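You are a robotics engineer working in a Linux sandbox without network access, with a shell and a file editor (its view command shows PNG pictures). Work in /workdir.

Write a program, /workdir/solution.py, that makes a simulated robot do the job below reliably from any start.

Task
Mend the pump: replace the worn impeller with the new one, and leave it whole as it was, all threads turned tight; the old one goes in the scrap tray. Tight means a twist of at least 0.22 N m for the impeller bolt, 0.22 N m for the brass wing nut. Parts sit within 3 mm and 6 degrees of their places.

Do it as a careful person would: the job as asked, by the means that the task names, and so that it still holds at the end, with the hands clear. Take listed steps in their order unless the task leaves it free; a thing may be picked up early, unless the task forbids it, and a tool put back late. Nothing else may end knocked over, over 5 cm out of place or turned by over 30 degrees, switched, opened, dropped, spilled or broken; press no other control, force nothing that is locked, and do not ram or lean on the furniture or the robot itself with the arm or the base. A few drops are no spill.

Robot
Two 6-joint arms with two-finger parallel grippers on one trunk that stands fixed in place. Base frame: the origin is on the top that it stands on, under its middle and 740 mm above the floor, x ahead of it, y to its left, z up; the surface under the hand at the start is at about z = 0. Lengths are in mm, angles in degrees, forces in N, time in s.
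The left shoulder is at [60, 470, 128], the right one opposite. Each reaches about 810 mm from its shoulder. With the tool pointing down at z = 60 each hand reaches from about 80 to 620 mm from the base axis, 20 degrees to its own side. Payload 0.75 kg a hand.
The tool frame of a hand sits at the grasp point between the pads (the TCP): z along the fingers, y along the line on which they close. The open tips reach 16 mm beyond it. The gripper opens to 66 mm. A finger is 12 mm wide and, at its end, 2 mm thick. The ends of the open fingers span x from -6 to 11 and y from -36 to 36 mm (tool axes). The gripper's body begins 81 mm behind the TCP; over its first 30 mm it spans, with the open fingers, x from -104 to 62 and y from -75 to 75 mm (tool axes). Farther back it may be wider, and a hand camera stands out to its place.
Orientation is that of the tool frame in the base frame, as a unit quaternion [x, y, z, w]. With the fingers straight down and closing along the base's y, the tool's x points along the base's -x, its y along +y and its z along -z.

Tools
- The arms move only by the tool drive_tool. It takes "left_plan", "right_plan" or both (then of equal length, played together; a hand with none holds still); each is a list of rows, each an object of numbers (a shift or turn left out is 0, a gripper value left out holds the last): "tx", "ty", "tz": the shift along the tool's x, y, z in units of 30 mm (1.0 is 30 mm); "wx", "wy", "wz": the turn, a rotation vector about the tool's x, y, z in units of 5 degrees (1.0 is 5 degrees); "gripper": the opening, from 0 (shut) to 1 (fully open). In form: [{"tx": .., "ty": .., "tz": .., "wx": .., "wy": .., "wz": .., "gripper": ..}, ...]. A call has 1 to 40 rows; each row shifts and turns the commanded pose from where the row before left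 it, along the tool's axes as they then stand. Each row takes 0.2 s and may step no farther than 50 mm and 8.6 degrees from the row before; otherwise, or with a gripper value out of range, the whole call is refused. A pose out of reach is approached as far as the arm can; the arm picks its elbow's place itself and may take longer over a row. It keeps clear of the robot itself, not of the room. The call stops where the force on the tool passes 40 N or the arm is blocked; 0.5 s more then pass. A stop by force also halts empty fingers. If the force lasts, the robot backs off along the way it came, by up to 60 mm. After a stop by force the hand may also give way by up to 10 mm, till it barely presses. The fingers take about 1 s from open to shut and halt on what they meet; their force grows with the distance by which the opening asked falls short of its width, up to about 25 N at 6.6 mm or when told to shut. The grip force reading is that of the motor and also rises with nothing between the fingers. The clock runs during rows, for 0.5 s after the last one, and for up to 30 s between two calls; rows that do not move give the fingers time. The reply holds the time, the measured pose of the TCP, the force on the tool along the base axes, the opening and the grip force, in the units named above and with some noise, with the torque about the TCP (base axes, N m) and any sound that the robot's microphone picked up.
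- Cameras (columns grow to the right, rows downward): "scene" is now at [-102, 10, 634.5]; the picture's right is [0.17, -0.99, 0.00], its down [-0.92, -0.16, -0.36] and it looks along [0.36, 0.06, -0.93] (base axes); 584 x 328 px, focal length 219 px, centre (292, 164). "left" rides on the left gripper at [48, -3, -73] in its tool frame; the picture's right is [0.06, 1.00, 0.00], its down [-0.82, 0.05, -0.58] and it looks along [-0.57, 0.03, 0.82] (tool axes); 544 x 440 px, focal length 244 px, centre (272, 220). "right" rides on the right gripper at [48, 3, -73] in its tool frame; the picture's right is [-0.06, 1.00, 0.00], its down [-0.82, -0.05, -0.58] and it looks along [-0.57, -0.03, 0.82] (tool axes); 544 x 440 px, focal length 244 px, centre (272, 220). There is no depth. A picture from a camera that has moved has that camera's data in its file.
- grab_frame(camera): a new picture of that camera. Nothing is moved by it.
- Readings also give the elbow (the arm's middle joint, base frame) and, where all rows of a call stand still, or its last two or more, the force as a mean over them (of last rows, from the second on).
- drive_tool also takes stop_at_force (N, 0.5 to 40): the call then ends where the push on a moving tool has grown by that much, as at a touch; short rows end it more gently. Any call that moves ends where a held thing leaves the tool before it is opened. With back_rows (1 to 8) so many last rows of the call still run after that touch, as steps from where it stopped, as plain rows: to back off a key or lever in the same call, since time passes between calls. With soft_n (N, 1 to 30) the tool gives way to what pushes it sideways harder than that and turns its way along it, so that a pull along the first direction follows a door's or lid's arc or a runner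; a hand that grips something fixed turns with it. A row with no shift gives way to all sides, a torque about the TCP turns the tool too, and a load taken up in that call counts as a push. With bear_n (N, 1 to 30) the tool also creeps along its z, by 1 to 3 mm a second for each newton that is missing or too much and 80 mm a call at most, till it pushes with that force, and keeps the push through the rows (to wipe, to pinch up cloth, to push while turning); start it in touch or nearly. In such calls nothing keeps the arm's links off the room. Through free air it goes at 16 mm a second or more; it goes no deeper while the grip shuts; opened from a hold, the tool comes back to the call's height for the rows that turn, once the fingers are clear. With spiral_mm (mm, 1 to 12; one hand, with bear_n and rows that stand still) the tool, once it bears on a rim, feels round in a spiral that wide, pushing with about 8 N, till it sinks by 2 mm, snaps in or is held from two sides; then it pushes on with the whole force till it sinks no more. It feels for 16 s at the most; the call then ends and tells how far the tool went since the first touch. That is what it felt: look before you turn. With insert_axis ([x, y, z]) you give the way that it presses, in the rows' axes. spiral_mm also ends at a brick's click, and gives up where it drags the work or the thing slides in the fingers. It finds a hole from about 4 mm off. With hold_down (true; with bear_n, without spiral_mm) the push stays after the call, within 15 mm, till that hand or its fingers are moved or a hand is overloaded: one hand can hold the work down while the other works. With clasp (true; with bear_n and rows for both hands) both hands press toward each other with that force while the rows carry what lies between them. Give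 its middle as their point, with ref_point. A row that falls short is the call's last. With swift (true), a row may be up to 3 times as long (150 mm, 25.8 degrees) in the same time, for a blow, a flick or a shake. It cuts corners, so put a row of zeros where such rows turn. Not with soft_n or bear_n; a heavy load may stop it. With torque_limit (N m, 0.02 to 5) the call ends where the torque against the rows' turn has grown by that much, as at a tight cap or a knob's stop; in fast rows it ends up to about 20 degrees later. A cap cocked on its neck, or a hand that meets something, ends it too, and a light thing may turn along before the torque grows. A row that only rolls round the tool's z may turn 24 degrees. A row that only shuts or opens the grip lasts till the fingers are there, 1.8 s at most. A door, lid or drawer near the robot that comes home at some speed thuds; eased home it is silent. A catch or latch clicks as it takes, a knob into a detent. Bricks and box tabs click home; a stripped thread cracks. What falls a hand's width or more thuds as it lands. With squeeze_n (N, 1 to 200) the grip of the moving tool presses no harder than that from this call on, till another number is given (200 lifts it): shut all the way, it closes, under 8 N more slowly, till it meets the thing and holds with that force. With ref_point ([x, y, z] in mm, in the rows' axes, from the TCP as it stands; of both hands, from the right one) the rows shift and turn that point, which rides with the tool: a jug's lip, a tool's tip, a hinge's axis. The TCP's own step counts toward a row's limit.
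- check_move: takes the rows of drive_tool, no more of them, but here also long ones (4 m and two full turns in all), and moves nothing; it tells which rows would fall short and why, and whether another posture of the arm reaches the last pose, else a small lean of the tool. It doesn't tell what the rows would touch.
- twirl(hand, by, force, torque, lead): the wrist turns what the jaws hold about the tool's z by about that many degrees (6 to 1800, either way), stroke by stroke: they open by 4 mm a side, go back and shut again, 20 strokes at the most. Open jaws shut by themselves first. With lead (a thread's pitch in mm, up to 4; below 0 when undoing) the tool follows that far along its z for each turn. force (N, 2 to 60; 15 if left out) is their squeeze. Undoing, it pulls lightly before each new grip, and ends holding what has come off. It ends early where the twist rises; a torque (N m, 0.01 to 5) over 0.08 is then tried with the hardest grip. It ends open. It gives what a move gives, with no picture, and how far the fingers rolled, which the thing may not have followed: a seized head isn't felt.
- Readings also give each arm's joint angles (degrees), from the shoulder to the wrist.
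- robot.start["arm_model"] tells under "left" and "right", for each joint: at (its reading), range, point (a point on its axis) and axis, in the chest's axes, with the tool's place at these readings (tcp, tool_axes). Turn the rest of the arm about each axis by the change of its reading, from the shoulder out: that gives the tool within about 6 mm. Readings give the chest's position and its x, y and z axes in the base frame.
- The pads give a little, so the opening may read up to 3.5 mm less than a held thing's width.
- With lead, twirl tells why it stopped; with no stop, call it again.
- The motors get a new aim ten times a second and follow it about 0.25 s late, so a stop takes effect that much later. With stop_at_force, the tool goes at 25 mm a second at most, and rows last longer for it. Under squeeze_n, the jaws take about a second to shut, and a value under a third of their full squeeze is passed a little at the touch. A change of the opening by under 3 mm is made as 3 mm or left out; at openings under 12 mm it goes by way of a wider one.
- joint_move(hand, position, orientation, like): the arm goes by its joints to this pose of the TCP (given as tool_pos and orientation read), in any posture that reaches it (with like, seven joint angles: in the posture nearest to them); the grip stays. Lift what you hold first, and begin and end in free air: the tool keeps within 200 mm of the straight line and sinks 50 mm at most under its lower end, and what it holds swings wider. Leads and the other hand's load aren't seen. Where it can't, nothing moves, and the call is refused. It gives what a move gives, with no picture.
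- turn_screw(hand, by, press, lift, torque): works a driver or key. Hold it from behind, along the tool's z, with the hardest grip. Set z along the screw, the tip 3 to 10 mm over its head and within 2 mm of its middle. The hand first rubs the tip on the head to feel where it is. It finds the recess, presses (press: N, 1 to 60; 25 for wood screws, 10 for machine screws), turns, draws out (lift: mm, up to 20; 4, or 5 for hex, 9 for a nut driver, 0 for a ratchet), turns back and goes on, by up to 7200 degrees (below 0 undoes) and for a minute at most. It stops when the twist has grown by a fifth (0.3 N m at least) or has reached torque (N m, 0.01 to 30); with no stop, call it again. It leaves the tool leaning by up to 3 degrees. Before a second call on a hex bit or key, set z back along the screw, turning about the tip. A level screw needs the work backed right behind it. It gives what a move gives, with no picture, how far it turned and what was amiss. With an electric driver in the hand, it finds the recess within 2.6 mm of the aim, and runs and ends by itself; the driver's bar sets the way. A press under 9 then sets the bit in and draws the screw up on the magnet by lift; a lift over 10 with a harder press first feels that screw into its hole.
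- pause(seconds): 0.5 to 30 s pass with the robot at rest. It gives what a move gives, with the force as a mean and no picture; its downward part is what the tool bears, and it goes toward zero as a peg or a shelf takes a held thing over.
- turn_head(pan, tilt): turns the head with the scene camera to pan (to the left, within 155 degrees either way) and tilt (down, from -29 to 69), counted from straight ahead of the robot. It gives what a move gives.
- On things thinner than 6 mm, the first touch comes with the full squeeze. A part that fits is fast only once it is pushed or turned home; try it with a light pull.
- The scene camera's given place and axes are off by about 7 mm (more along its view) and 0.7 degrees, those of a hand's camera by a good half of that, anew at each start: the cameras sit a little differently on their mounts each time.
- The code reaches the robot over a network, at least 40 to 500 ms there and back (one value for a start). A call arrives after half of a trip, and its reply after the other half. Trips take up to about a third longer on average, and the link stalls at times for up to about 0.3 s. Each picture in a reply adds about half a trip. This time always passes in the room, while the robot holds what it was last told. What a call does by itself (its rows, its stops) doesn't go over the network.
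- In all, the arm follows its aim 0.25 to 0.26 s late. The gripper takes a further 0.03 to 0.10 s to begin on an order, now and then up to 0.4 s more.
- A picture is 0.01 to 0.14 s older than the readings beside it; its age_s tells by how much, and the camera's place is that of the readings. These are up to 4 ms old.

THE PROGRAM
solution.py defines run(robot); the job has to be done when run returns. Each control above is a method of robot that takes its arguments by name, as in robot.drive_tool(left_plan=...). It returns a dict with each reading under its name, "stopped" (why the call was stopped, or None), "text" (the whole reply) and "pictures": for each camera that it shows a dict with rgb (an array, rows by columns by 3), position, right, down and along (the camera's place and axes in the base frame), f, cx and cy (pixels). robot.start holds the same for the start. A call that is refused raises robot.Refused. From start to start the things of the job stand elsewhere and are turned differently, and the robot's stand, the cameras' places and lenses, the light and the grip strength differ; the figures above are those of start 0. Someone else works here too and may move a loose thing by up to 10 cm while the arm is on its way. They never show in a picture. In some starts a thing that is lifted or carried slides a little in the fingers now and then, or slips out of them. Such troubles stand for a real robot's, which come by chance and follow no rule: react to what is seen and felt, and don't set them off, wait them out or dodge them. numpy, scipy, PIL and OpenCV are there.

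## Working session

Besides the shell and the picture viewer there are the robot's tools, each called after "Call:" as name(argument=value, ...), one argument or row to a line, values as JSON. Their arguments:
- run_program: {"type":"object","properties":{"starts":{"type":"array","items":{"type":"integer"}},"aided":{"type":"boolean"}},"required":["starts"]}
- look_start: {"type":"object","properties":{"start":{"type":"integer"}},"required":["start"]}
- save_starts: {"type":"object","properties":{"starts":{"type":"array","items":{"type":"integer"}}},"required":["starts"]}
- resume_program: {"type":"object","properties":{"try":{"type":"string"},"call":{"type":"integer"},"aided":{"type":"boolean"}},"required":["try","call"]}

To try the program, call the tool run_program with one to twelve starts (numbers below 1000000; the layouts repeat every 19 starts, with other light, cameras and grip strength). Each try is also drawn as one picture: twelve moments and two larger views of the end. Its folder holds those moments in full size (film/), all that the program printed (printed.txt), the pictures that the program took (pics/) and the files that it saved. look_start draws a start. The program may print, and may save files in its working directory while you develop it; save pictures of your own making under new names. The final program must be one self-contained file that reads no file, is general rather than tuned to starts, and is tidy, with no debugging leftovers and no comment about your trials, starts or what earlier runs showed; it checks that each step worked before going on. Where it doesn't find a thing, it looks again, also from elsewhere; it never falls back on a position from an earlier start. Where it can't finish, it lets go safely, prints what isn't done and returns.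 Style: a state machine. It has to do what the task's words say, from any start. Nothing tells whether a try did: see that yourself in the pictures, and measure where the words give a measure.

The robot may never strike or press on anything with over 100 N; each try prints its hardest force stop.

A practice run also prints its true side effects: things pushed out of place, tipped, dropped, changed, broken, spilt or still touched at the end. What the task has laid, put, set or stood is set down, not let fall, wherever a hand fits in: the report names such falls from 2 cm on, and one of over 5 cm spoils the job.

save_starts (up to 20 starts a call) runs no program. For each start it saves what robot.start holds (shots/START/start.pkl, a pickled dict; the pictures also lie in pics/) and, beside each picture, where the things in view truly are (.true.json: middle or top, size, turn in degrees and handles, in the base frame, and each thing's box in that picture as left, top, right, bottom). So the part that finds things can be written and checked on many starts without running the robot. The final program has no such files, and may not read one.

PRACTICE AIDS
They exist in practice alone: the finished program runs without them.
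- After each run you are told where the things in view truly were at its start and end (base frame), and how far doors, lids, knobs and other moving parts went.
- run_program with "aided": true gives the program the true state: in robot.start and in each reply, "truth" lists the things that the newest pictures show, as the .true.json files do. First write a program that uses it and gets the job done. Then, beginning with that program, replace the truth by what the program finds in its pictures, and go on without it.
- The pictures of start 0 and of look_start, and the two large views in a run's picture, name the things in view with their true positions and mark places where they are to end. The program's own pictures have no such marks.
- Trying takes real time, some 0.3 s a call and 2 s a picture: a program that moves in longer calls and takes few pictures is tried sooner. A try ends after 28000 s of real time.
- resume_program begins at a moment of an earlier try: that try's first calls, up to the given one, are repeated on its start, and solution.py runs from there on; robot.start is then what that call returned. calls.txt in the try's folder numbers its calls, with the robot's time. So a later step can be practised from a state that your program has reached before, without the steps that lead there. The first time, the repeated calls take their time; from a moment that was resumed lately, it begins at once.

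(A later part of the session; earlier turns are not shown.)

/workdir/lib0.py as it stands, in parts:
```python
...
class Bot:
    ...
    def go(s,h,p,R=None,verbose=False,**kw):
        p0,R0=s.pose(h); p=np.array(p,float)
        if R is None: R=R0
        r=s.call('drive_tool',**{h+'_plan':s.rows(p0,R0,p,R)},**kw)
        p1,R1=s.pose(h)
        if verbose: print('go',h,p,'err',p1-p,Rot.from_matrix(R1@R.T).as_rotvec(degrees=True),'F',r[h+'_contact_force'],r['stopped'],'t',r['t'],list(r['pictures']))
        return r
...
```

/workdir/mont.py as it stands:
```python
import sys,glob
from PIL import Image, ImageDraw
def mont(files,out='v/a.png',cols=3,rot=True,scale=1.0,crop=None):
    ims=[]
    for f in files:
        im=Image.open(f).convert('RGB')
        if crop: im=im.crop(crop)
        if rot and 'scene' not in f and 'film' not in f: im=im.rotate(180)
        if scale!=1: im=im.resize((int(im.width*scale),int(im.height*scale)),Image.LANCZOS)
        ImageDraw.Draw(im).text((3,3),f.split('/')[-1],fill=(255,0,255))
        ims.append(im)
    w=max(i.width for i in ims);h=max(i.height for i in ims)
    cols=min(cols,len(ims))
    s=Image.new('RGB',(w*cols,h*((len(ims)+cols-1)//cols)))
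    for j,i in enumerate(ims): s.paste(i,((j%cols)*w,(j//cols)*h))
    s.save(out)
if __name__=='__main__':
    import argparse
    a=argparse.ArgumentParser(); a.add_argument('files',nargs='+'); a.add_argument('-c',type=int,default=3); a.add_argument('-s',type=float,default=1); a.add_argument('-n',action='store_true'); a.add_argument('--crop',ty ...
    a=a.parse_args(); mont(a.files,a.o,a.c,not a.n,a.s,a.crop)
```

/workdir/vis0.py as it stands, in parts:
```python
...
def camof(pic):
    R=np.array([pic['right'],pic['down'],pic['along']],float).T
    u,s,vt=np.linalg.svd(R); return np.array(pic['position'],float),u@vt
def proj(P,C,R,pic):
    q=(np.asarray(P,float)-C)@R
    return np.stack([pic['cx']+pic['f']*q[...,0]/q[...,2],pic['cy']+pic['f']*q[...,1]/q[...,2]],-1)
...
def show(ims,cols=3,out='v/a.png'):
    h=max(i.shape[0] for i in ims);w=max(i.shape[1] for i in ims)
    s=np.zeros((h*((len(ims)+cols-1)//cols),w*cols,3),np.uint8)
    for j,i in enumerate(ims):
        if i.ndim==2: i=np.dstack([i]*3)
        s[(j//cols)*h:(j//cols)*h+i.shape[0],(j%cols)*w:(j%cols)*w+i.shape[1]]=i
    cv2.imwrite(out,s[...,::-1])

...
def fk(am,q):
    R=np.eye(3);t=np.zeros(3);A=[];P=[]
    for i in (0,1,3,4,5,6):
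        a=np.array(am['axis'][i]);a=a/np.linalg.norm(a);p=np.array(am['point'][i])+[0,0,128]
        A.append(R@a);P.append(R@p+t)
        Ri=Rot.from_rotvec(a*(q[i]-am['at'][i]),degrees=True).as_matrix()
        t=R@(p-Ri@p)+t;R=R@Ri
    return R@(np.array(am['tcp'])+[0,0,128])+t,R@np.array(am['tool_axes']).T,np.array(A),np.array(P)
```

```bash
cd /workdir; export OMP_NUM_THREADS=1; cat >> vis0.py <<'EOF'
def jac(am,q):
    p,R,A,P=fk(am,q); return p,R,np.array([np.r_[np.cross(a,p-pp)*np.pi/180,a] for a,pp in zip(A,P)]).T
def ik(am,q,p1,R1):
    q=np.array(q,float)
    for _ in range(20):
        p,R,J=jac(am,q); q[[0,1,3,4,5,6]]+=np.linalg.solve(J,np.r_[p1-p,Rot.from_matrix(R1@R.T).as_rotvec(degrees=True)])
    return q
def plot(series,out='v/a.png',w=1500,h=170):
    ims=[]
    for name,ys in series:
        im=np.full((h,w,3),255,np.uint8); lo=min(np.min(y) for y in ys);hi=max(np.max(y) for y in ys)
        for y,c in zip(ys,[(255,0,0),(0,0,255),(0,160,0),(0,0,0)]):
            P=np.stack([np.linspace(5,w-5,len(y)),h-8-(np.array(y)-lo)/(hi-lo+1e-9)*(h-16)],1).astype(np.int32)
            cv2.polylines(im,[P],False,c,1,cv2.LINE_AA)
        cv2.putText(im,f'{name} {lo:.2f}..{hi:.2f}',(5,14),0,.5,(0,0,0)); im[-1]=0; ims.append(im)
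    show(ims,1,out)
EOF
cat > t5.py <<'EOF'
from vis0 import *
st,L=pickle.load(open('runs/006_start14/log.pkl','rb')); am=st['arm_model']['left']
I=[0,1,3,4,5,6];Q=[];QC=[];T=[]
for p,R,r in L:
    q=ik(am,r['left_joint angles'],np.array(r['left_tool_pos']),Rot.from_quat(r['left_orientation']).as_matrix())
    qc=ik(am,q,p,R); J=jac(am,q)[2]
    J=J.copy();J[:3]*=180/np.pi/1000
    T.append(J.T@np.r_[r['left_contact_force'],r['left_ft_torque']]);Q.append(q[I]);QC.append(qc[I])
Q,QC,T=map(np.array,(Q,QC,T))
for i in range(6):
    k,c=np.polyfit(QC[:,i]-Q[:,i],T[:,i],1); print(i,'k Nm/deg',k,'c',c,'res',np.std(T[:,i]-k*(QC[:,i]-Q[:,i])-c),'tau range',T[:,i].min(),T[:,i].max(),'lag',(QC-Q)[:,i].min(),(QC-Q)[:,i].max())
plot([(f'j{i}',[QC[:,i],Q[:,i]]) for i in range(6)])
EOF
python3 t5.py
```

```text
0 k Nm/deg -0.7690596573938154 c -0.1279032119204325 res 0.24244422140368047 tau range -0.5894399999999991 0.6943099999999984 lag -0.5911499779131617 0.42054098717311206
1 k Nm/deg 0.40411486754347514 c 0.328781296717418 res 0.9793418192192871 tau range -2.0616459941301506 2.50507910182793 lag -1.2342696606146772 1.443789062953409
2 k Nm/deg -6.375569553995578 c -2.4798074544563544 res 1.525808444212779 tau range -5.066949388244257 4.940824166533808 lag -1.4559126592014877 0.6393461423719913
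3 k Nm/deg 0.020374662340535126 c 0.015929237689614243 res 0.1533084774324294 tau range -0.3864157591114683 0.4690828813989949 lag -0.24944720725087174 0.7585662899431228
4 k Nm/deg 3.666480464568792 c -0.7929874770870603 res 1.5349979996597511 tau range -3.1330928260022683 3.0867267946787487 lag -0.59762165223745 0.8633158787576036
5 k Nm/deg -0.06521273162300326 c -0.013243381819840984 res 0.028756596811518827 tau range -0.08015529616541109 0.07017072495390705 lag -0.7179337333968903 0.46599382982205917
```

View /workdir/v/a.png

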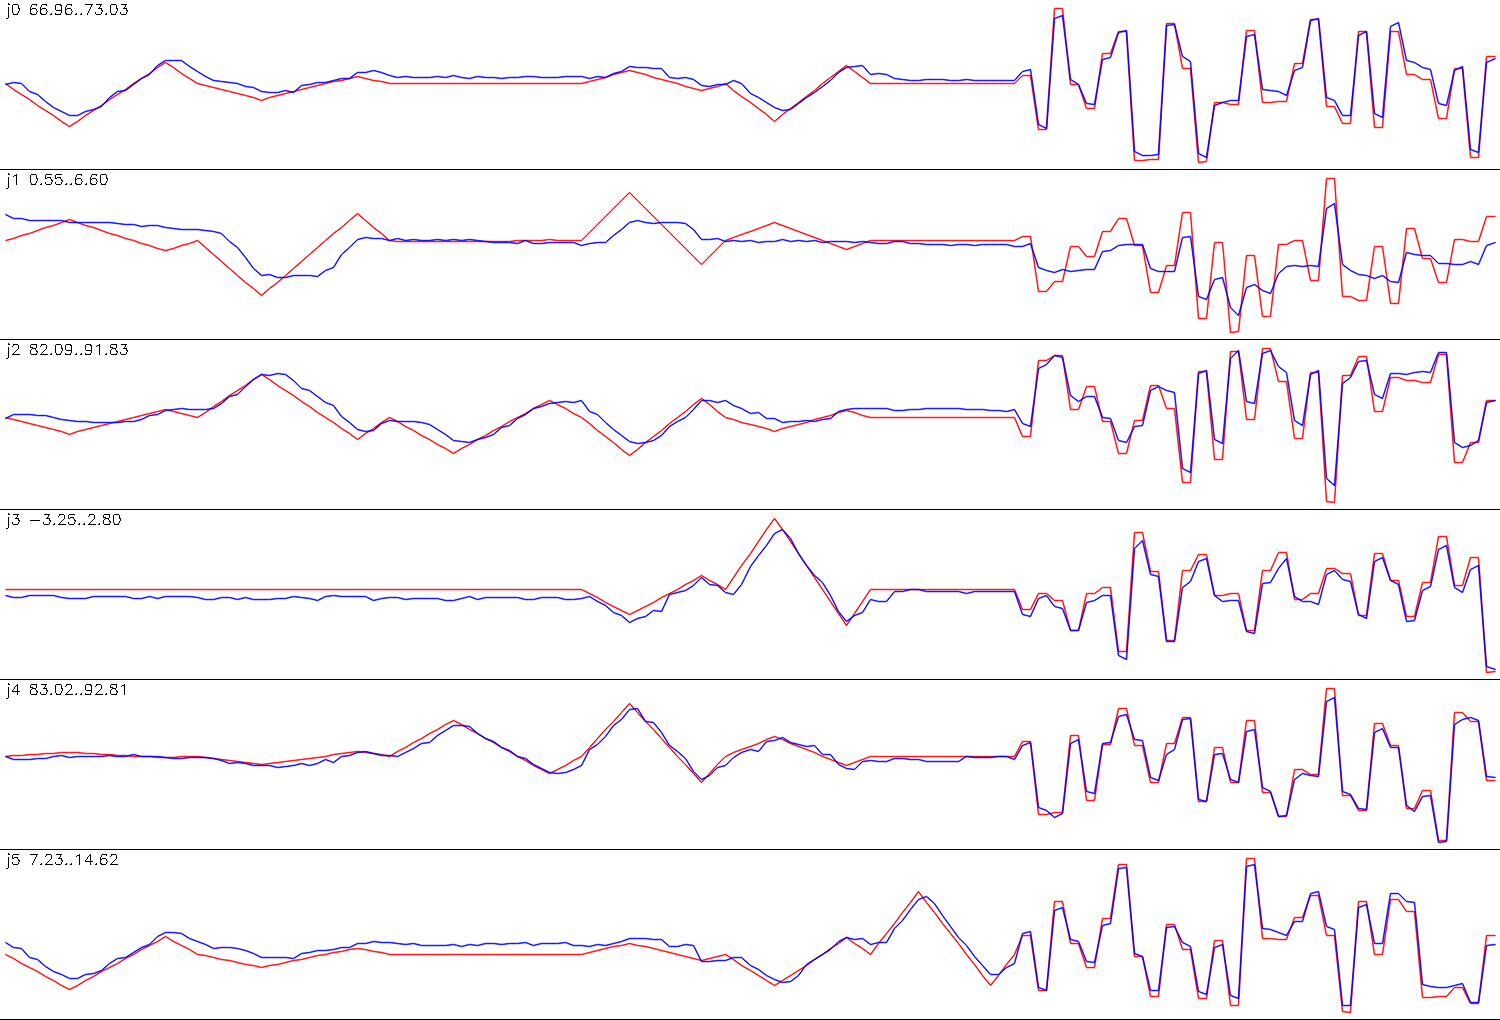

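```bash
cd /workdir; export OMP_NUM_THREADS=1; cat > t6.py <<'EOF'
from t4 import *
obs=pickle.load(open('v/fobs.pkl','rb'))
def pts(g,s,op):
    y=op/2
    return [np.array([[g[0],s*(y+g[1]),g[2]],[g[3],s*(y+g[4]),-14]]),
            np.array([[g[0],s*(y+g[1]),g[2]],[9.3,s*(y+g[5]),15.5]]),
            np.array([[9.3,s*(y+g[6]),15.5],[g[7],s*(y+g[8]),-4]])]
def f(x):
    r=[]
    for k,s,op,C,R,pic,L in obs:
        c=x[9+6*k:15+6*k]; R1=Rot.from_rotvec(c[3:],degrees=True).as_matrix()@R
        for P,l,w in zip(pts(x,s,op),L,(1,.5,1)):
            u=proj(P,C+c[:3],R1,pic); r+=list(w*(u@l[:2]+l[2])/.25)
    for k in range(6): r+=list(x[9+6*k:15+6*k]/np.array([4,4,4,.3,.3,.3]))
    return np.array(r)
x=np.r_[-1,0,16,-6,0,0,1,16,8,np.zeros(36)]
r=least_squares(f,x,loss='soft_l1'); print(r.x[:9]); print(r.x[9:].reshape(6,6)); print(np.median(abs(r.fun))*.25,abs(r.fun).max()*.25)
EOF
python3 t6.py
```

```text
[ -0.55   0.1   15.21 -10.78   2.81   0.2    1.24  13.34   9.65]
[[ 1.9  -3.11 -0.3  -0.05 -0.51 -0.4 ]
 [ 0.93  0.78  2.75 -0.44  0.15 -0.37]
 [ 3.02  2.76 -3.77 -0.24  0.33 -0.27]
 [-2.48  1.21  9.    0.03 -0.14 -0.04]
 [-0.51  3.6  -0.37  0.33  0.34  0.35]
 [ 4.53  0.94 -3.9   0.08 -0.18 -0.12]]
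0.12593604260305055 4.166339649403341
```

```bash
cd /workdir
cat > core.py <<'EOF'
import numpy as np
import cv2
from scipy.spatial.transform import Rotation

UP = np.array([0.0, 0.0, 1.0])
DOWN = np.diag([-1.0, 1.0, -1.0])


class Trouble(Exception):
    """A step did not work out."""


def note(*a):
    pass

# ---------------------------------------------------------------- geometry


def rot(vector):
    return Rotation.from_rotvec(vector, degrees=True).as_matrix()


def rotvec(matrix):
    return Rotation.from_matrix(matrix).as_rotvec(degrees=True)


def pose(position=(0, 0, 0), turn=None):
    T = np.eye(4)
    T[:3, 3] = position
    if turn is not None:
        T[:3, :3] = turn
    return T


def shift(x=0.0, y=0.0, z=0.0):
    return pose((x, y, z))


def spin(angle):
    return pose(turn=rot(UP * angle))


def inverse(T):
    return pose(-T[:3, :3].T @ T[:3, 3], T[:3, :3].T)


def apply(T, points):
    return np.asarray(points, float) @ T[:3, :3].T + T[:3, 3]


def gap(A, B):
    """Shift and rotation vector, in the outer axes, that take pose A to pose B."""
    return np.r_[B[:3, 3] - A[:3, 3], rotvec(B[:3, :3] @ A[:3, :3].T)]


def nudge(T, step):
    return pose(T[:3, 3] + step[:3], rot(step[3:]) @ T[:3, :3])


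def wrap(angle, period=360.0):
    return (angle + period / 2) % period - period / 2


def bearing(vector):
    return np.degrees(np.arctan2(vector[1], vector[0]))


def hand_down(position, yaw):
    return pose(position, rot(UP * yaw) @ DOWN)

# ---------------------------------------------------------------- outlines
# An outline is an array of edge points: place, tangent, outward direction and polarity
# (+1: brighter outside, -1: darker outside, 0: either).


def circle(radius, z, count, centre=(0, 0), polarity=0):
    a = (np.arange(count) + 0.5) * 2 * np.pi / count
    out = np.stack([np.cos(a), np.sin(a), np.zeros(count)], 1)
    return np.hstack([out * radius + [*centre, z], np.cross(UP, out), out, np.full((count, 1), polarity)])


def segment(a, b, count, out, polarity=0):
    a, b = np.array(a, float), np.array(b, float)
    t = (np.arange(count)[:, None] + 0.5) / count
    rest = np.r_[(b - a) / np.linalg.norm(b - a), out, polarity]
    return np.hstack([a + t * (b - a), np.tile(rest, (count, 1))])


def strainer_outline():
    parts = [circle(82, 0, 120, polarity=1)]
    for radius, count in ((26.42, 12), (37.58, 18), (48.8, 22)):
        for a in np.arange(count) * 2 * np.pi / count:
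            if count != 22 or abs(np.sin(a)) > 0.01:
                parts.append(circle(2.75, 0, 8, (radius * np.cos(a), radius * np.sin(a)), 1))
    return np.vstack(parts)


def finger_outline(opening):
    parts = []
    for s in (1, -1):
        y = opening / 2
        parts += [segment((1, s * (y + 0.15), 15.3), (7.8, s * (y + 0.2), 15.5), 14, (0, -s, 1), 1),
                  segment((-1.2, s * (y + 0.25), 13.4), (-10.78, s * (y + 2.81), -14), 24, (-1, -s, 0), 1),
                  segment((9.7, s * (y + 2.08), 13.55), (13.34, s * (y + 9.65), -4), 24, (1, 0, 0), 1)]
    return np.vstack(parts)


STRAINER = strainer_outline()

# ---------------------------------------------------------------- pictures


def camera_pose(picture):
    u, _, vt = np.linalg.svd(np.array([picture["right"], picture["down"], picture["along"]], float).T)
    return pose(picture["position"], u @ vt)


class View:
    """A picture with its camera's pose, and the means to fit outlines to it."""

    def __init__(self, picture, camera):
        self.rgb = picture["rgb"]
        self.camera = camera
        self.focal = picture["f"]
        self.centre = np.array([picture["cx"], picture["cy"]])
        self.log = cv2.GaussianBlur(np.log(self.rgb.astype(np.float32) + 12), (0, 0), 0.7)
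        self.clear = np.ones(self.rgb.shape[:2], np.float32)
        self.clear[:3] = self.clear[-3:] = self.clear[:, :3] = self.clear[:, -3:] = 0

    def project(self, points):
        p = apply(inverse(self.camera), points)
        return self.centre + self.focal * p[..., :2] / np.maximum(p[..., 2:], 1)

    def on_plane(self, pixels, z):
        rays = (np.asarray(pixels, float) - self.centre) / self.focal
        rays = np.concatenate([rays, np.ones_like(rays[..., :1])], -1) @ self.camera[:3, :3].T
        return self.camera[:3, 3] + rays * (z - self.camera[2, 3]) / rays[..., 2:]

    @staticmethod
    def sample(image, pixels):
        uv = (pixels.reshape(-1, pixels.shape[-2], 2) - 0.5).astype(np.float32)
        values = cv2.remap(image, uv, None, cv2.INTER_LINEAR, borderMode=cv2.BORDER_REPLICATE)
        return values.reshape(pixels.shape[:-1] + image.shape[2:])

    def trace(self, outline, T):
        """The outline's points in space and in the picture, and their outward normals there."""
        points = apply(T, outline[:, :3])
        uv = self.project(points)
        along, out = (self.project(points + 0.05 * outline[:, k:k + 3] @ T[:3, :3].T) - uv for k in (3, 6))
        normal = along[:, ::-1] * [1, -1] / (np.linalg.norm(along, axis=1, keepdims=True) + 1e-12)
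        return points, uv, normal * np.where((normal * out).sum(1) < 0, -1, 1)[:, None]

    def edges(self, uv, normal, polarity, reach):
        """How far along each normal the likeliest edge lies, and whether there is one."""
        s = np.arange(-reach - 1, reach + 1.01, 0.5)
        values = self.sample(self.log, uv[:, None] + normal[:, None] * s[:, None])
        step, s = values[:, 2:] - values[:, :-2], s[1:-1]
        strength = np.where(polarity[:, None] != 0, polarity[:, None] * step.mean(2), np.sqrt((step ** 2).mean(2)))
        inner = strength[:, 1:-1]
        peak = (inner >= strength[:, 2:]) & (inner > strength[:, :-2])
        k = np.argmax(peak * inner * np.exp(-0.5 * (s[1:-1] / reach) ** 2), 1) + 1
        i = np.arange(len(uv))
        a, b, c = strength[i, k - 1], strength[i, k], strength[i, k + 1]
        return s[k] + 0.25 * (a - c) / np.minimum(a - 2 * b + c, -1e-6), peak[i, k - 1] & (b > 0.03)

    def search(self, outline, guesses, span, step):
        """Slides each guessed pose over a grid of level shifts; gives the pose that lies best on edges."""
        smooth = cv2.GaussianBlur(self.log.mean(2), (0, 0), 1.0)
        slope = np.dstack([cv2.Sobel(smooth, cv2.CV_32F, *d) / 8 * self.clear for d in ((1, 0), (0, 1))])
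        ticks = np.arange(-span, span + 0.01, step)
        grid = np.stack(np.meshgrid(ticks, ticks, [0.0]), -1).reshape(-1, 3)
        best = (-np.inf, None)
        for T in guesses:
            points, _, normal = self.trace(outline, T)
            rise = (self.sample(slope, self.project(points + grid[:, None])) * normal).sum(2)
            score = np.clip(np.where(outline[:, 9] != 0, rise * outline[:, 9], abs(rise)), -0.1, 0.1).mean(1)
            if score.max() > best[0]:
                best = (score.max(), pose(grid[score.argmax()]) @ T)
        return best[1]

    def fit(self, outline, T, slack, reaches=(4, 3, 2, 2, 1.5, 1.5), prior=None):
        """Draws the outline onto the edges. Gives its pose and the share of its visible points that match."""
        prior = T if prior is None else prior
        stiffness = np.diag(0.5 / np.asarray(slack, float) ** 2)
        for reach in reaches:
            points, uv, normal = self.trace(outline, T)
            offset, found = self.edges(uv, normal, outline[:, 9], reach)
            visible = self.sample(self.clear, uv) > 0.99
            motions = [np.tile(e, (len(uv), 1)) for e in np.eye(3)]
            motions += [np.radians(np.cross(e, points - T[:3, 3])) for e in np.eye(3)]
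            J = np.array([((self.project(points + 0.01 * m) - uv) * normal).sum(1) * 100 for m in motions]).T
            step = np.zeros(6)
            for _ in range(6):
                weight = found * visible / (1 + ((offset - J @ step) * 4 / reach) ** 2) ** 2
                step = np.linalg.solve(J.T @ (J * weight[:, None]) + stiffness,
                                       J.T @ (weight * offset) + stiffness @ gap(T, prior))
            T = nudge(T, step)
        matched = found & visible & (abs(offset - J @ step) < 0.7)
        self.last = (outline, T, matched)
        return T, matched.sum() / max(visible.sum(), 0.25 * len(uv))

# ---------------------------------------------------------------- arms


class Arm:
    """One arm. Its poses are corrected for the joints' zero errors, its moves for their stiction."""

    JOINTS = [0, 1, 3, 4, 5, 6]
    PLAY = np.array([0.28, 0.95, 0.55, 0.18, 0.25, 0.25])
    FINE = np.array([0.03, 0.04, 0.04, 0.08, 0.08, 0.2])

    def __init__(self, link, side):
        self.link, self.side = link, side
        self.sign = 1 if side == "left" else -1
        model = link.reading["arm_model"][side]
        chest = pose(link.reading["chest position"], np.array(link.reading["chest axes"]).T)
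        axes = np.array(model["axis"])[self.JOINTS] @ chest[:3, :3].T
        self.axes = axes / np.linalg.norm(axes, axis=1, keepdims=True)
        self.points = apply(chest, np.array(model["point"])[self.JOINTS])
        self.limits = np.array(model["range"])[self.JOINTS]
        self.zero = np.array(model["at"])[self.JOINTS]
        self.home = chest @ pose(model["tcp"], Rotation.from_matrix(np.array(model["tool_axes"]).T).as_matrix())
        self.shoulder = self.points[1]
        self.bias = np.zeros(6)
        self.wound = np.zeros(6)
        self.mount = inverse(self.reported()) @ camera_pose(link.reading["pictures"][side])
        self.nominal_mount = self.mount

    def read(self, name):
        return np.array(self.link.reading[f"{self.side}_{name}"])

    def reported(self):
        return pose(self.read("tool_pos"), Rotation.from_quat(self.read("orientation")).as_matrix())

    def kinematics(self, q):
        """The tool's pose at joint angles q, and its change per degree of each joint."""
        T, axes, points = np.eye(4), [], []
        for axis, point, turn in zip(self.axes, self.points, rot(self.axes * (q - self.zero)[:, None])):
            axes.append(T[:3, :3] @ axis)
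            points.append(apply(T, point))
            T = T @ pose(point - turn @ point, turn)
        T = T @ self.home
        return T, np.hstack([np.radians(np.cross(axes, T[:3, 3] - np.array(points))), axes]).T

    def solve(self, target, q):
        """The joint angles near q for a pose, or None."""
        for _ in range(30):
            T, J = self.kinematics(q)
            error = gap(T, target)
            if np.abs(error).max() < 0.005:
                return q
            step = np.linalg.solve(J.T @ J + 1e-4 * np.eye(6), J.T @ error)
            q = q + step * min(1, 20 / np.abs(step).max())
        return None

    def angles(self):
        rough = self.read("joint angles")[self.JOINTS]
        exact = self.solve(self.reported(), rough)
        return (rough if exact is None else exact) + self.bias

    def tool(self):
        return self.kinematics(self.angles())[0]

    def opening(self):
        return float(self.read("opening"))

    def view(self):
        picture = self.link.robot.grab_frame(camera=self.side)["pictures"][self.side]
        return View(picture, self.tool() @ self.mount)

    def line(self, q, target, pace):
        """Joint angles along the straight line from q to a pose, a row apart."""
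        start = self.kinematics(q)[0]
        way = gap(start, target)
        count = int(np.ceil(max(np.linalg.norm(way[:3]) / pace, np.linalg.norm(way[3:]) / 7.0, 1)))
        path = []
        for k in range(1, count + 1):
            q = self.solve(nudge(start, way * k / count), q)
            if q is None or np.any(q - self.bias < self.limits[:, 0]) or np.any(q - self.bias > self.limits[:, 1]):
                raise Trouble(f"a place is out of the {self.side} arm's reach")
            path.append(q)
        return path

    def follow(self, path, grip=None, rest=0, **options):
        """Drives through joint angles, leading each joint by its stiction in the way that it is to go."""
        start = self.angles()
        wound, anchor = self.wound.copy(), start.copy()
        aim = first = start + self.PLAY * wound
        before, rows = self.kinematics(aim - self.bias)[0], []
        for q in path:
            moving = np.abs(q - anchor) > self.FINE
            wound[moving] = np.sign(q - anchor)[moving]
            anchor[moving] = q[moving]
            aim = q + self.PLAY * wound
            after = self.kinematics(aim - self.bias)[0]
            step = inverse(before) @ after
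            rows.append(dict(zip(("tx", "ty", "tz", "wx", "wy", "wz"),
                                 map(float, np.r_[step[:3, 3] / 30, rotvec(step[:3, :3]) / 5]))))
            before = after
        if grip is not None:
            rows[0]["gripper"] = float(grip) / 66
        rows += [{}] * rest
        for k in range(0, len(rows), 40):
            stopped = self.link.call("drive_tool", **{f"{self.side}_plan": rows[k:k + 40]}, **options)["stopped"]
            if stopped:
                self.wound[:] = 0
                return stopped
        moved = self.angles() - start
        self.wound = np.clip(self.wound + (aim - first - moved) / self.PLAY, -1, 1)
        dragged = (np.abs(moved) > 0.25) & (np.sign(moved) == wound) | (np.abs(path[-1] - start) > 3)
        self.wound[dragged] = wound[dragged]
        return None

    def move(self, *targets, pace=35.0, **options):
        path = [self.angles()]
        for target in targets:
            path += self.line(path[-1], target, pace)
        return self.follow(path[1:], **options)

    def settle(self, target, within=0.4, tries=8, **options):
        """Moves to a pose and corrects until the readings agree with it."""
        for k in range(tries):
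            error = gap(self.tool(), target)
            note('    settle', k, error, self.wound)
            if np.linalg.norm(error[:3]) < within and np.linalg.norm(error[3:]) < 0.5 + within:
                return True
            self.move(target, **options)
        return False

    def grip(self, opening, **options):
        rows = [{"gripper": float(opening) / 66}, {}]
        self.link.call("drive_tool", **{f"{self.side}_plan": rows}, **options)
        return self.opening()

    def find_mount(self):
        """Finds where the hand's camera truly sits, from the open fingers in its picture."""
        view = self.view()
        view.camera = self.nominal_mount
        outline = finger_outline(self.opening())
        T = view.search(outline, [shift(z=z) for z in range(-14, 15, 2)], 12, 0.6)
        T, share = view.fit(outline, T, [6, 6, 6, 0.3, 0.3, 0.3])
        note('mount', self.side, gap(np.eye(4), T), share)
        if share > 0.6:
            self.mount = inverse(T) @ self.nominal_mount
        return share > 0.6


class Link:
    """The robot and its latest readings."""

    def __init__(self, robot):
        self.robot = robot
        self.reading = dict(robot.start)

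    def call(self, name, **arguments):
        reply = getattr(self.robot, name)(**arguments)
        self.reading.update(reply)
        return reply
EOF
cat > dev.py <<'EOF'
import sys, pickle, numpy as np, cv2
import core
from core import *
np.set_printoptions(precision=2, suppress=True, linewidth=220)
LOG=open('log.txt','w')
def note(*a): print(*[round(x,2) if isinstance(x,float) else x for x in a],file=LOG,flush=True)
core.note=note
def truth(r,name): return [t for t in r['truth'] if t['name']==name]
def draw(view,name):
    im=cv2.resize(view.rgb,None,fx=2,fy=2,interpolation=cv2.INTER_CUBIC).copy()
    if hasattr(view,'last'):
        o,T,ok=view.last
        for u,k in zip(view.trace(o,T)[1],ok): cv2.circle(im,(int(u[0]*2),int(u[1]*2)),1,(0,255,0) if k else (255,0,0),-1)
    cv2.imwrite(name,im[...,::-1])
EOF
cat > solution.py <<'EOF'
import sys; sys.path.insert(0,'/workdir')
from dev import *
def run(robot):
    link=Link(robot); L,R=Arm(link,'left'),Arm(link,'right')
    c=np.array(truth(robot.start,'pump strainer')[0]['centre']); c[2]=0
    R.move(hand_down([330,-300,250],0)); L.move(hand_down([200,250,250],0))
    R.move(hand_down([380,-300,100],60)); L.move(hand_down([190,300,100],-90))
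    L.find_mount(); R.find_mount()
    R.move(hand_down([330,-300,250],0)); L.move(hand_down([200,250,250],0))
    rng=np.random.default_rng(1)
    for a in (L,R):
        for i in range(5):
            p=c+[0,62*a.sign,215]+rng.normal(size=3)*[15,15,3]; y=-a.sign*rng.uniform(0,90)
            note('far',a.side); a.settle(hand_down(p,y),0.3)
            note('near'); p=p+rng.normal(size=3)*1.5;  a.settle(hand_down(p,y),0.3)
            note('down'); a.settle(hand_down(p-[0,0,15],y),0.3,pace=5)
            a.move(hand_down(p+[0,60*a.sign,40],y))
        a.move(hand_down([200,300*a.sign,250],0))
EOF
```

```text
(no output)
```

Call:
run_program(
  starts=[14],
  aided=true,
)

```text
start 14: the program ran to its end; ended at 268 s after 260 calls; force stops 0; side effects: none; picture: runs/007_start14/film.png
truly, at the start (base frame, mm): new impeller middle [122.0, -127.0, 10.0], turned -100.0 degrees; pump strainer middle [190.0, 50.0, 134.0], turned -90.0 degrees; brass wing nut middle [190.0, 112.0, 154.0], turned -90.0 degrees; brass wing nut middle [190.0, -12.0, 154.0], turned -90.0 degrees; worn impeller middle [190.0, 50.0, 108.0], turned -90.0 degrees; scrap tray top [63.0, -282.0, 4.0], turned 75.0 degrees; yellow hex key middle [259.0, -186.0, 62.0], turned 0.0 degrees; leaflet middle [446.0, 203.0, 133.0], turned -88.0 degrees; scrap tray middle [63.0, -282.0, 15.0], turned -105.0 degrees
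truly, at the end (base frame, mm): new impeller middle [122.0, -127.0, 10.0], turned -100.0 degrees; pump strainer middle [190.0, 50.0, 134.0], turned -90.0 degrees; brass wing nut middle [190.0, 112.0, 154.0], turned -90.0 degrees; brass wing nut middle [190.0, -12.0, 154.0], turned -90.0 degrees; worn impeller middle [190.0, 50.0, 108.0], turned -90.0 degrees; scrap tray top [63.0, -282.0, 4.0], turned 75.0 degrees; yellow hex key middle [259.0, -186.0, 62.0], turned 0.0 degrees; scrap tray middle [63.0, -282.0, 15.0], turned -105.0 degrees; leaflet middle [446.0, 203.0, 133.0], turned -88.0 degrees
```

```bash
cd /workdir; sed 's/    settle//' runs/007_start14/log.txt | head -75 | tr -s ' '
```

```text
mount left [-1.16 2.16 0.89 -0.11 0.18 0.42] 1.0
mount right [-1.08 -0.87 -3.19 0.04 -0.09 0. ] 1.0
far left
 0 [ -2.82 -124.38 -34.91 0.11 -0.44 -85.03] [ 1. 1. -1. 1. 1. 1.]
 1 [-1.72 -0.78 0.29 -0.35 0.63 -0.16] [ 1. 1. -1. -1. -1. -1.]
 2 [-0.62 0.82 -0.21 0.09 -0.24 0. ] [-1. -1. -1. 1. -1. -1.]
 3 [ 0.88 -0.88 1.99 -0.24 -0.09 0.16] [ 1. -0.97 1. -1. -0.47 -0.67]
 4 [-1.12 0.02 -1.21 0.15 0.33 0.16] [-0.92 -0.86 -1. -1. 1. 0.04]
 5 [ 0.48 -0.58 0.29 0.01 -0.16 -0.32] [-0.76 1. 1. 1. 1. -1. ]
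 6 [ 0.58 1.62 -0.51 -0.08 0.08 0.33] [ 1. 1. -1. -1. 0.14 -1. ]
 7 [-0.62 -0.28 1.39 -0.08 -0.08 -0.16] [-1. -1. 1. 0.72 -1. -1. ]
near
 0 [ 1.94 0.29 -2.31 -0.08 -0.08 0. ] [ 0.87 -0.95 -1. 0.44 1. -1. ]
 1 [-0.06 -0.81 -0.21 0.25 -0.07 -0.16] [-1. -0.66 1. -0.43 -1. -1. ]
 2 [ 0.64 0.59 -2.81 0.25 -0.07 0.33] [ 0.85 1. -1. -1. 1. -1. ]
 3 [-1.26 0.09 0.59 0.23 0.41 -0.32] [-0.96 1. 1. -1. -1. 1. ]
 4 [-0.36 -0.21 -0.61 -0.15 -0.33 -0.16] [-0.25 1. -1. 1. 1. -1. ]
 5 [ 0.14 -0.31 1.79 -0.15 -0.33 0. ] [ 1. -1. 1. -1. -1. -0.43]
 6 [ 0.24 0.79 -1.21 0.14 0.65 0.49] [ 1. -0.87 -1. -1. -0.34 -0.08]
 7 [ 0.14 -1.41 0.09 -0.07 -0.25 -0.16] [-1. 1. 1. 1. 1. -0.02]
down
 0 [ 1.04 0.99 -16.01 0.41 -0.06 0.16] [ 1. 1. -0.96 -1. -1. 0.3 ]
 1 [-2.46 -0.61 -0.21 0. 0. -0.32] [-1. 1. 1. -1. -1. 0.56]
 2 [ 2.04 0.59 0.89 -0.17 0.32 0.16] [ 1. -1. 1. 1. -0.52 -1. ]
 3 [-1.96 -0.61 -2.91 0.32 0.01 -0.32] [-1. -0.77 -1. 1. 1. -1. ]
 4 [0.24 0.19 0.89 0.23 0.41 0.16] [ 1. 1. 1. -1. -1. -1.]
 5 [-1.56 0.09 -0.11 -0.15 -0.33 -0.16] [-1. 1. -1. 1. 1. -1.]
 6 [ 1.14 0.89 2.39 -0.17 0.16 -0.16] [ 1. -1. 1. -1. -1. 1.]
 7 [-0.96 -0.51 -1.01 0.01 -0.32 0. ] [-1. -1. -1. 1. 1. -1.]
far left
 0 [ 1.62 -69.33 -42.02 0.1 -0.06 17.81] [-1. -1. -0.53 1. 1. -1. ]
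 1 [ 0.42 0.27 -3.12 0.29 0.22 0.17] [ 1. 1. -1. -0.44 -1. 1. ]
 2 [-1.88 0.57 1.18 0. -0. -0.66] [-1. 1. 1. 1. -1. 1.]
 3 [ 2.42 -0.03 2.38 -0.29 -0.22 0.42] [ 1. -1. 1. 0.43 1. -1. ]
 4 [-1.18 0.07 -1.62 -0.03 0.16 0.26] [-1. -1. -1. -1. 1. 0.35]
 5 [ 2.32 0.57 -0.52 0.25 -0.03 0.26] [ 1. -1. 1. 1. -1. 1.]
 6 [-2.28 -1.13 -0.12 -0.1 0.06 -0.4 ] [-1. 1. -0.95 -0.48 1. 0.71]
 7 [ 1.72 2.37 -0.52 0.13 0.19 0.01] [ 1. 0.81 -0.37 1. -0.83 -1. ]
near
 0 [-0.36 -0.64 0.14 0.03 -0.16 -0.4 ] [-1. -1. 1. 1. -0.86 -1. ]
 1 [ 0.14 -0.24 -0.26 -0.06 0.32 0.01] [ 1. 1. -1. -1. -0.72 -1. ]
 2 [-1.56 0.56 -1.16 0.13 0.19 0.17] [-1. 0.92 -1. 1. -0.94 -1. ]
 3 [ 1.24 -0.34 1.44 -0.03 -0.67 0.17] [ 1. -1. 1. 1. -1. 1.]
 4 [-0.16 0.66 -1.96 0.19 0.29 -0.4 ] [ 1. -0.93 -1. -1. -1. 1. ]
 5 [-0.76 -1.04 2.04 -0.13 -0.19 0.17] [-1. 0.99 1. 1. -1. -1. ]
 6 [ 1.14 0.06 -0.36 -0.44 0.16 0.17] [ 1. 0.81 -1. -1. 1. 1. ]
 7 [-1.06 -0.24 3.24 -0.1 0.06 -0.66] [-1. -1. 1. 1. -1. 1.]
down
 0 [ 1.14 0.26 -16.86 -0. -0.41 0.58] [ 1. -1. -1. 1. 1. -1.]
 1 [ 0.34 0.26 -0.06 0.29 0.22 0.26] [ 0.59 1. 1. -1. -1. 1. ]
 2 [-1.06 0.26 0.34 -0. -0. -0.4 ] [-0.52 1. -1. 1. 1. 1. ]
 3 [-0.46 -1.04 0.64 -0.16 -0.03 0.17] [ 1. -0.96 1. 1. 0.89 -1. ]
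 4 [ 0.64 -0.24 -0.66 -0.13 -0.19 -0.25] [ 0.97 -0.99 -1. 0.27 -0.4 1. ]
 5 [ 0.44 0.36 -0.56 0.06 0.1 0.26] [ 0.56 -0.95 1. -0.64 -1. -1. ]
 6 [-1.06 -0.34 -0.76 -0.06 0.32 0.17] [-1. -0.92 1. 1. -1. -0.42]
 7 [-0.46 -0.74 1.84 -0.13 0.22 0.01] [-1. -0.87 1. 1. -1. -0.58]
far left
 0 [-15.23 -56.32 -40.28 0. -0.37 31.54] [-1. -1. 1. -1. 1. -1.]
 1 [-0.13 0.68 -0.58 0.18 0.54 0.34] [ 1. 1. -1. -1. -1. 1.]
 2 [-0.73 0.38 -0.18 -0.04 -0.11 -0.64] [-1. 1. -1. 1. 1. 1.]
 3 [ 0.97 0.28 1.02 -0.36 -0. 0.55] [ 1. -1. 1. -0.34 -1. -1. ]
 4 [-1.13 -0.32 0.82 0.15 -0.29 -0.28] [-1. -0.99 0.7 1. -1. 1. ]
 5 [ 0.57 -0.62 -0.08 -0.15 0.29 0.08] [ 1. -0.87 -1. -1. 0.88 0.39]
 6 [-1.23 0.08 -2.48 0.15 -0.29 -0.53] [-1. 0.95 -1. 1. -0.9 -0.32]
 7 [ 1.27 -1.72 1.72 -0.65 -0.15 0.19] [ 1. -1. 1. -1. -1. -0.12]
near
 0 [-2.5 -0.3 -0.27 -0.11 0.4 -0.03] [-1. -1. -1. -1. -1. -0.41]
 1 [ 1.7 0.1 0.63 0.44 -0.14 0.08] [ 1. -1. 1. 1. -1. -0.45]
 2 [-0.4 -1.8 -0.97 -0.07 -0.22 -0.06] [-1. 1. -1. -1. 1. 0.33]
 3 [ 0.8 1.1 -0.37 -0.22 0.43 0.44] [ 1. 1. -1. -1. -1. 0.32]
 4 [-1.2 -0. 1.83 0. -0.36 -0.39] [-1. -1. 1. 1. -1. 0.26]
 5 [ 0.4 -0.3 -0.37 0.11 -0.04 0.08] [ 1. -1. -1. -1. 1. 0.58]
 6 [ 0.9 -0.6 -1.37 -0.22 0.07 0.08] [ 0.37 1. -1. -0.23 1. 0.19]
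 7 [-0.4 0.7 1.13 0.22 0.29 -0.06] [-1. 1. 1. 1. -1. -0.43]
down
```

```bash
cd /workdir; export OMP_NUM_THREADS=1; cat >> t5.py <<'EOF'
QR=np.array([r['left_joint angles'] for p,R,r in L])[:,I]
for j,a,b in ((0,0,25),(1,24,50),(2,24,50),(4,48,73),(3,90,110)):
    print('j',j); print(' dcmd',np.diff(QC[a:b,j])); print(' dq  ',np.diff(Q[a:b,j])); print(' lag ',(QC-Q)[a+1:b,j])
P=np.array([r['left_tool_pos'] for p,R,r in L]); print('creep',(P[128::2]-P[127::2])[:10].T)
for j in range(6):
    d=(Q[128::2]-Q[126:-1:2])[:,j]; lag=(QC-Q)[128::2,j]; o=np.argsort(d); print(j,'d',d[o][::2].round(1)); print('  lag',lag[o][::2])
EOF
python3 t5.py | tail -n +7 | tr -s ' '
```

```text
j 0
 dcmd [-0.21 -0.21 -0.21 -0.21 -0.21 -0.21 -0.21 -0.21 0.21 0.21 0.21 0.21 0.21 0.21 0.21 0.21 0.21 0.21 0.21 0.21 -0.21 -0.21 -0.21 -0.21]
 dq [ 0.06 -0.02 -0.32 -0.12 -0.27 -0.24 -0.17 -0.15 -0.01 0.16 0.1 0.13 0.33 0.24 0.05 0.21 0.25 0.16 0.37 0.19 0. -0.02 -0.24 -0.18]
 lag [-0.26 -0.45 -0.34 -0.43 -0.37 -0.34 -0.38 -0.43 -0.22 -0.16 -0.05 0.03 -0.09 -0.13 0.03 0.03 -0. 0.05 -0.1 -0.08 -0.3 -0.48 -0.46 -0.49]
j 1
 dcmd [-0.27 -0.27 -0.27 -0.27 -0.27 -0.27 -0.27 -0.27 0.27 0.27 0.27 0.27 0.27 0.27 0.27 0.27 0.27 0.27 0.27 0.27 -0.27 -0.27 -0.27 -0.27 -0.01]
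 dq [-0.03 -0.05 -0.07 -0.29 -0.25 -0.4 -0.42 -0.27 0.01 -0.11 0.02 0.09 -0.03 0. -0.02 0.2 0.13 0.52 0.26 0.31 0.08 -0.03 -0.02 -0.06 0.07]
 lag [-0.67 -0.89 -1.09 -1.07 -1.09 -0.96 -0.82 -0.81 -0.55 -0.18 0.08 0.26 0.56 0.83 1.11 1.18 1.32 1.08 1.09 1.05 0.7 0.45 0.2 -0.02 -0.09]
j 2
 dcmd [ 0.34 0.34 0.34 0.34 0.34 0.33 0.33 0.33 -0.33 -0.33 -0.33 -0.34 -0.34 -0.34 -0.34 -0.34 -0.35 -0.35 -0.35 -0.35 0.35 0.35 0.35 0.35 -0.28]
 dq [-0.02 0.08 0.32 0.43 0.14 0.52 0.45 0.26 -0.01 0.1 -0.08 -0.38 -0.5 -0.14 -0.38 -0.39 -0.15 -0.73 -0.33 -0.49 -0.12 0.09 0.41 0.19 -0.03]
 lag [-0.15 0.11 0.14 0.04 0.24 0.05 -0.06 0.01 -0.31 -0.74 -1. -0.96 -0.8 -1. -0.96 -0.92 -1.12 -0.74 -0.76 -0.62 -0.15 0.11 0.05 0.21 -0.04]
j 4
 dcmd [ 0.28 0.28 0.29 0.29 0.29 0.29 0.29 0.29 -0.29 -0.29 -0.29 -0.29 -0.29 -0.29 -0.28 -0.28 -0.28 -0.28 -0.28 -0.28 0.28 0.28 0.28 0.28]
 dq [-0.04 0.28 0.24 0.32 0.08 0.46 0.26 0.32 0.03 -0.05 -0.46 -0.34 -0.16 -0.4 -0.16 -0.4 -0.14 -0.4 -0.24 -0.24 -0.04 0.05 0.18 0.28]
 lag [ 0.32 0.32 0.37 0.34 0.54 0.37 0.4 0.37 0.05 -0.19 -0.02 0.04 -0.09 0.03 -0.1 0.02 -0.13 -0.01 -0.05 -0.09 0.24 0.47 0.57 0.58]
j 3
 dcmd [ 0.47 0.47 0.47 0.46 0.46 0.46 -0.46 -0.46 -0.46 -0.47 -0.47 -0.47 -0.47 -0.47 -0.47 0.47 0.47 0.47 0. ]
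 dq [-0.1 0.4 0.73 0.42 0.38 0.48 0.16 -0.38 -0.55 -0.48 -0.41 -0.28 -0.5 -0.63 -0.4 0.25 0.13 0.48 -0.07]
 lag [ 0.69 0.76 0.5 0.54 0.62 0.6 -0.02 -0.1 -0.01 -0. -0.06 -0.25 -0.22 -0.06 -0.13 0.09 0.44 0.42 0.5 ]
creep [[-0.1 0.4 -0.5 1.4 0. -0.4 0.1 0. 0. -0.5]
 [-0.3 0.5 0. 0.2 -0.4 -0.4 -0.2 0.1 0.5 0.4]
 [ 0.4 -0.7 -0.2 1.6 -0.3 0.3 0.4 -0.5 -0.2 0.9]]
0 d [-4.9 -3.4 -3.3 -2.3 -1.6 -1.4 -0.6 -0.2 0.1 1.1 1.5 2. 2.6 3.7 4.4]
 lag [-0.19 -0.19 -0.22 -0.05 -0.48 -0.51 -0.34 -0.24 -0.16 -0.03 -0.08 -0.07 0.15 0.05 0.3 ]
1 d [-2.6 -1.5 -1. -0.3 -0.2 -0. -0. 0. 0. 0. 0.1 0.7 0.9 1.1 1.4]
 lag [-1.02 -0.65 -0.86 -0.75 -0.98 0.93 0.9 0.99 1.11 -0.47 0.27 0.77 1.03 1. 0.93]
2 d [-7.3 -5. -3.3 -2.8 -1.5 -1.4 -0.4 0.1 0.4 1.1 1.3 2.4 3.4 3.9 6.4]
 lag [-1.03 -0.63 -1.02 -0.49 -0.7 -0.58 -0.98 -0.55 0.12 0.34 -0.13 0.06 0.15 0.24 -0.07]
3 d [-4.1 -2.5 -1.7 -1.5 -1.4 -1.1 -0.9 -0.4 0. 0.8 1. 1.2 1.3 2. 2.4]
 lag [-0.1 0.33 0.07 0.14 0.17 0.16 -0.01 0.32 0.27 0.09 0.21 0.29 0.08 0.48 0.18]
4 d [-6.2 -4.3 -3.9 -3.5 -2.6 -1.6 -1.2 -0.2 -0.1 1.1 2. 2.6 3.3 4.8 5.2]
 lag [-0.05 -0.24 -0.07 -0.47 -0.1 -0.32 0.11 0.06 -0.08 0.04 0.4 0.28 -0.15 0.23 0.3 ]
5 d [-4.3 -3.6 -2.8 -2.3 -1.8 -1.6 -1. -0.5 -0. 0.7 1.5 2.4 2.7 3.1 4.8]
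 lag [-0.04 -0.33 0.01 -0.19 -0.31 -0.08 -0.17 -0.41 -0.41 0.2 -0.19 0.21 0.14 0.1 0.15]
```

```bash
cd /workdir; export OMP_NUM_THREADS=1; cat > t5b.py <<'EOF'
from vis0 import *
st,L=pickle.load(open('runs/006_start14/log.pkl','rb')); am=st['arm_model']['left']
I=[0,1,3,4,5,6];Q=[];QC=[];RES=[]
for p,R,r in L:
    q=np.array(r['left_joint angles']); p1,R1,J=jac(am,q)
    e=np.r_[r['left_tool_pos']-p1,Rot.from_matrix(Rot.from_quat(r['left_orientation']).as_matrix()@R1.T).as_rotvec(degrees=True)]
    W=1/np.array([.07]*3+[.04]*3); d=np.linalg.lstsq(np.vstack([J*W[:,None],np.eye(6)/.035]),np.r_[e*W,np.zeros(6)],rcond=None)[0]
    RES.append(np.r_[e-J@d,d]); Q.append(q[I]+d); QC.append(ik(am,q,p,R)[I])
Q,QC=np.array(Q),np.array(QC); print(np.std(RES,0),np.mean(RES,0))
for j,a,b in ((0,0,25),(1,24,50),(2,24,50),(4,48,73),(3,90,110)):
    print('j',j,' dq  ',np.diff(Q[a:b,j]))
P=np.array([r['left_tool_pos'] for p,R,r in L]); print(np.diff(P[48:73],axis=0).T); print(np.diff([r['t'] for p,R,r in L][48:73]))
EOF
python3 t5b.py | tr -s ' '
```

```text
[0.02 0.03 0.02 0.04 0.03 0.03 0.03 0.03 0.03 0.03 0.02 0.02] [-0. 0.01 0. -0. 0. 0. -0. -0.01 0. 0. 0. 0. ]
j 0 dq [ 0.07 -0.02 -0.29 -0.13 -0.25 -0.24 -0.21 -0.18 -0.01 0.16 0.14 0.12 0.33 0.24 0.06 0.19 0.24 0.18 0.33 0.23 0. -0.02 -0.25 -0.18]
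j 1 dq [-0.04 -0.02 -0.1 -0.28 -0.27 -0.39 -0.38 -0.28 0. -0.04 -0.01 0.04 -0.03 0.04 -0.04 0.15 0.24 0.44 0.27 0.3 0.05 -0.01 0.01 -0.02 0.03]
j 2 dq [-0.01 0.04 0.36 0.41 0.17 0.51 0.4 0.28 -0. 0.01 -0.04 -0.32 -0.5 -0.19 -0.35 -0.31 -0.3 -0.62 -0.34 -0.47 -0.09 0.07 0.36 0.14 0.02]
j 4 dq [-0.07 0.25 0.21 0.39 0.01 0.42 0.37 0.28 0.01 -0.09 -0.41 -0.33 -0.1 -0.4 -0.18 -0.35 -0.31 -0.24 -0.24 -0.34 -0. 0.09 0.13 0.36]
j 3 dq [-0.04 0.4 0.69 0.37 0.43 0.44 0.17 -0.44 -0.51 -0.5 -0.41 -0.29 -0.5 -0.6 -0.4 0.21 0.2 0.43 -0.04]
[[ 0.7 -0.4 -0.1 -0.3 0.1 -0.3 0.3 -0.2 0.2 0.1 0.3 0.1 -0.1 0.1 -0.2 0. -0.1 0. 0.1 0. 0. -0.1 -0.1 -0.6]
 [-0.1 1. 0.7 0.8 -0.1 0.3 0.1 -0.4 0. -0.4 -1. -0.6 0.2 0.1 0. 0.1 0.3 0.1 -0.3 -0.1 0.1 0.3 0.5 1.3]
 [-0.3 0.3 -0.1 0.9 0.4 1.5 1.9 1.6 0.6 0.1 -0.6 -0.5 -0.8 -2.1 -0.8 -2.1 -2.1 -1.1 -0.9 -1.3 -0.2 -0.1 0.1 0.3]]
[0.9 0.9 0.8 0.9 0.9 0.9 0.9 0.9 0.8 0.9 0.9 0.9 0.9 0.9 0.9 0.9 0.9 0.9 0.9 0.9 0.9 0.8 0.9 0.9]
```

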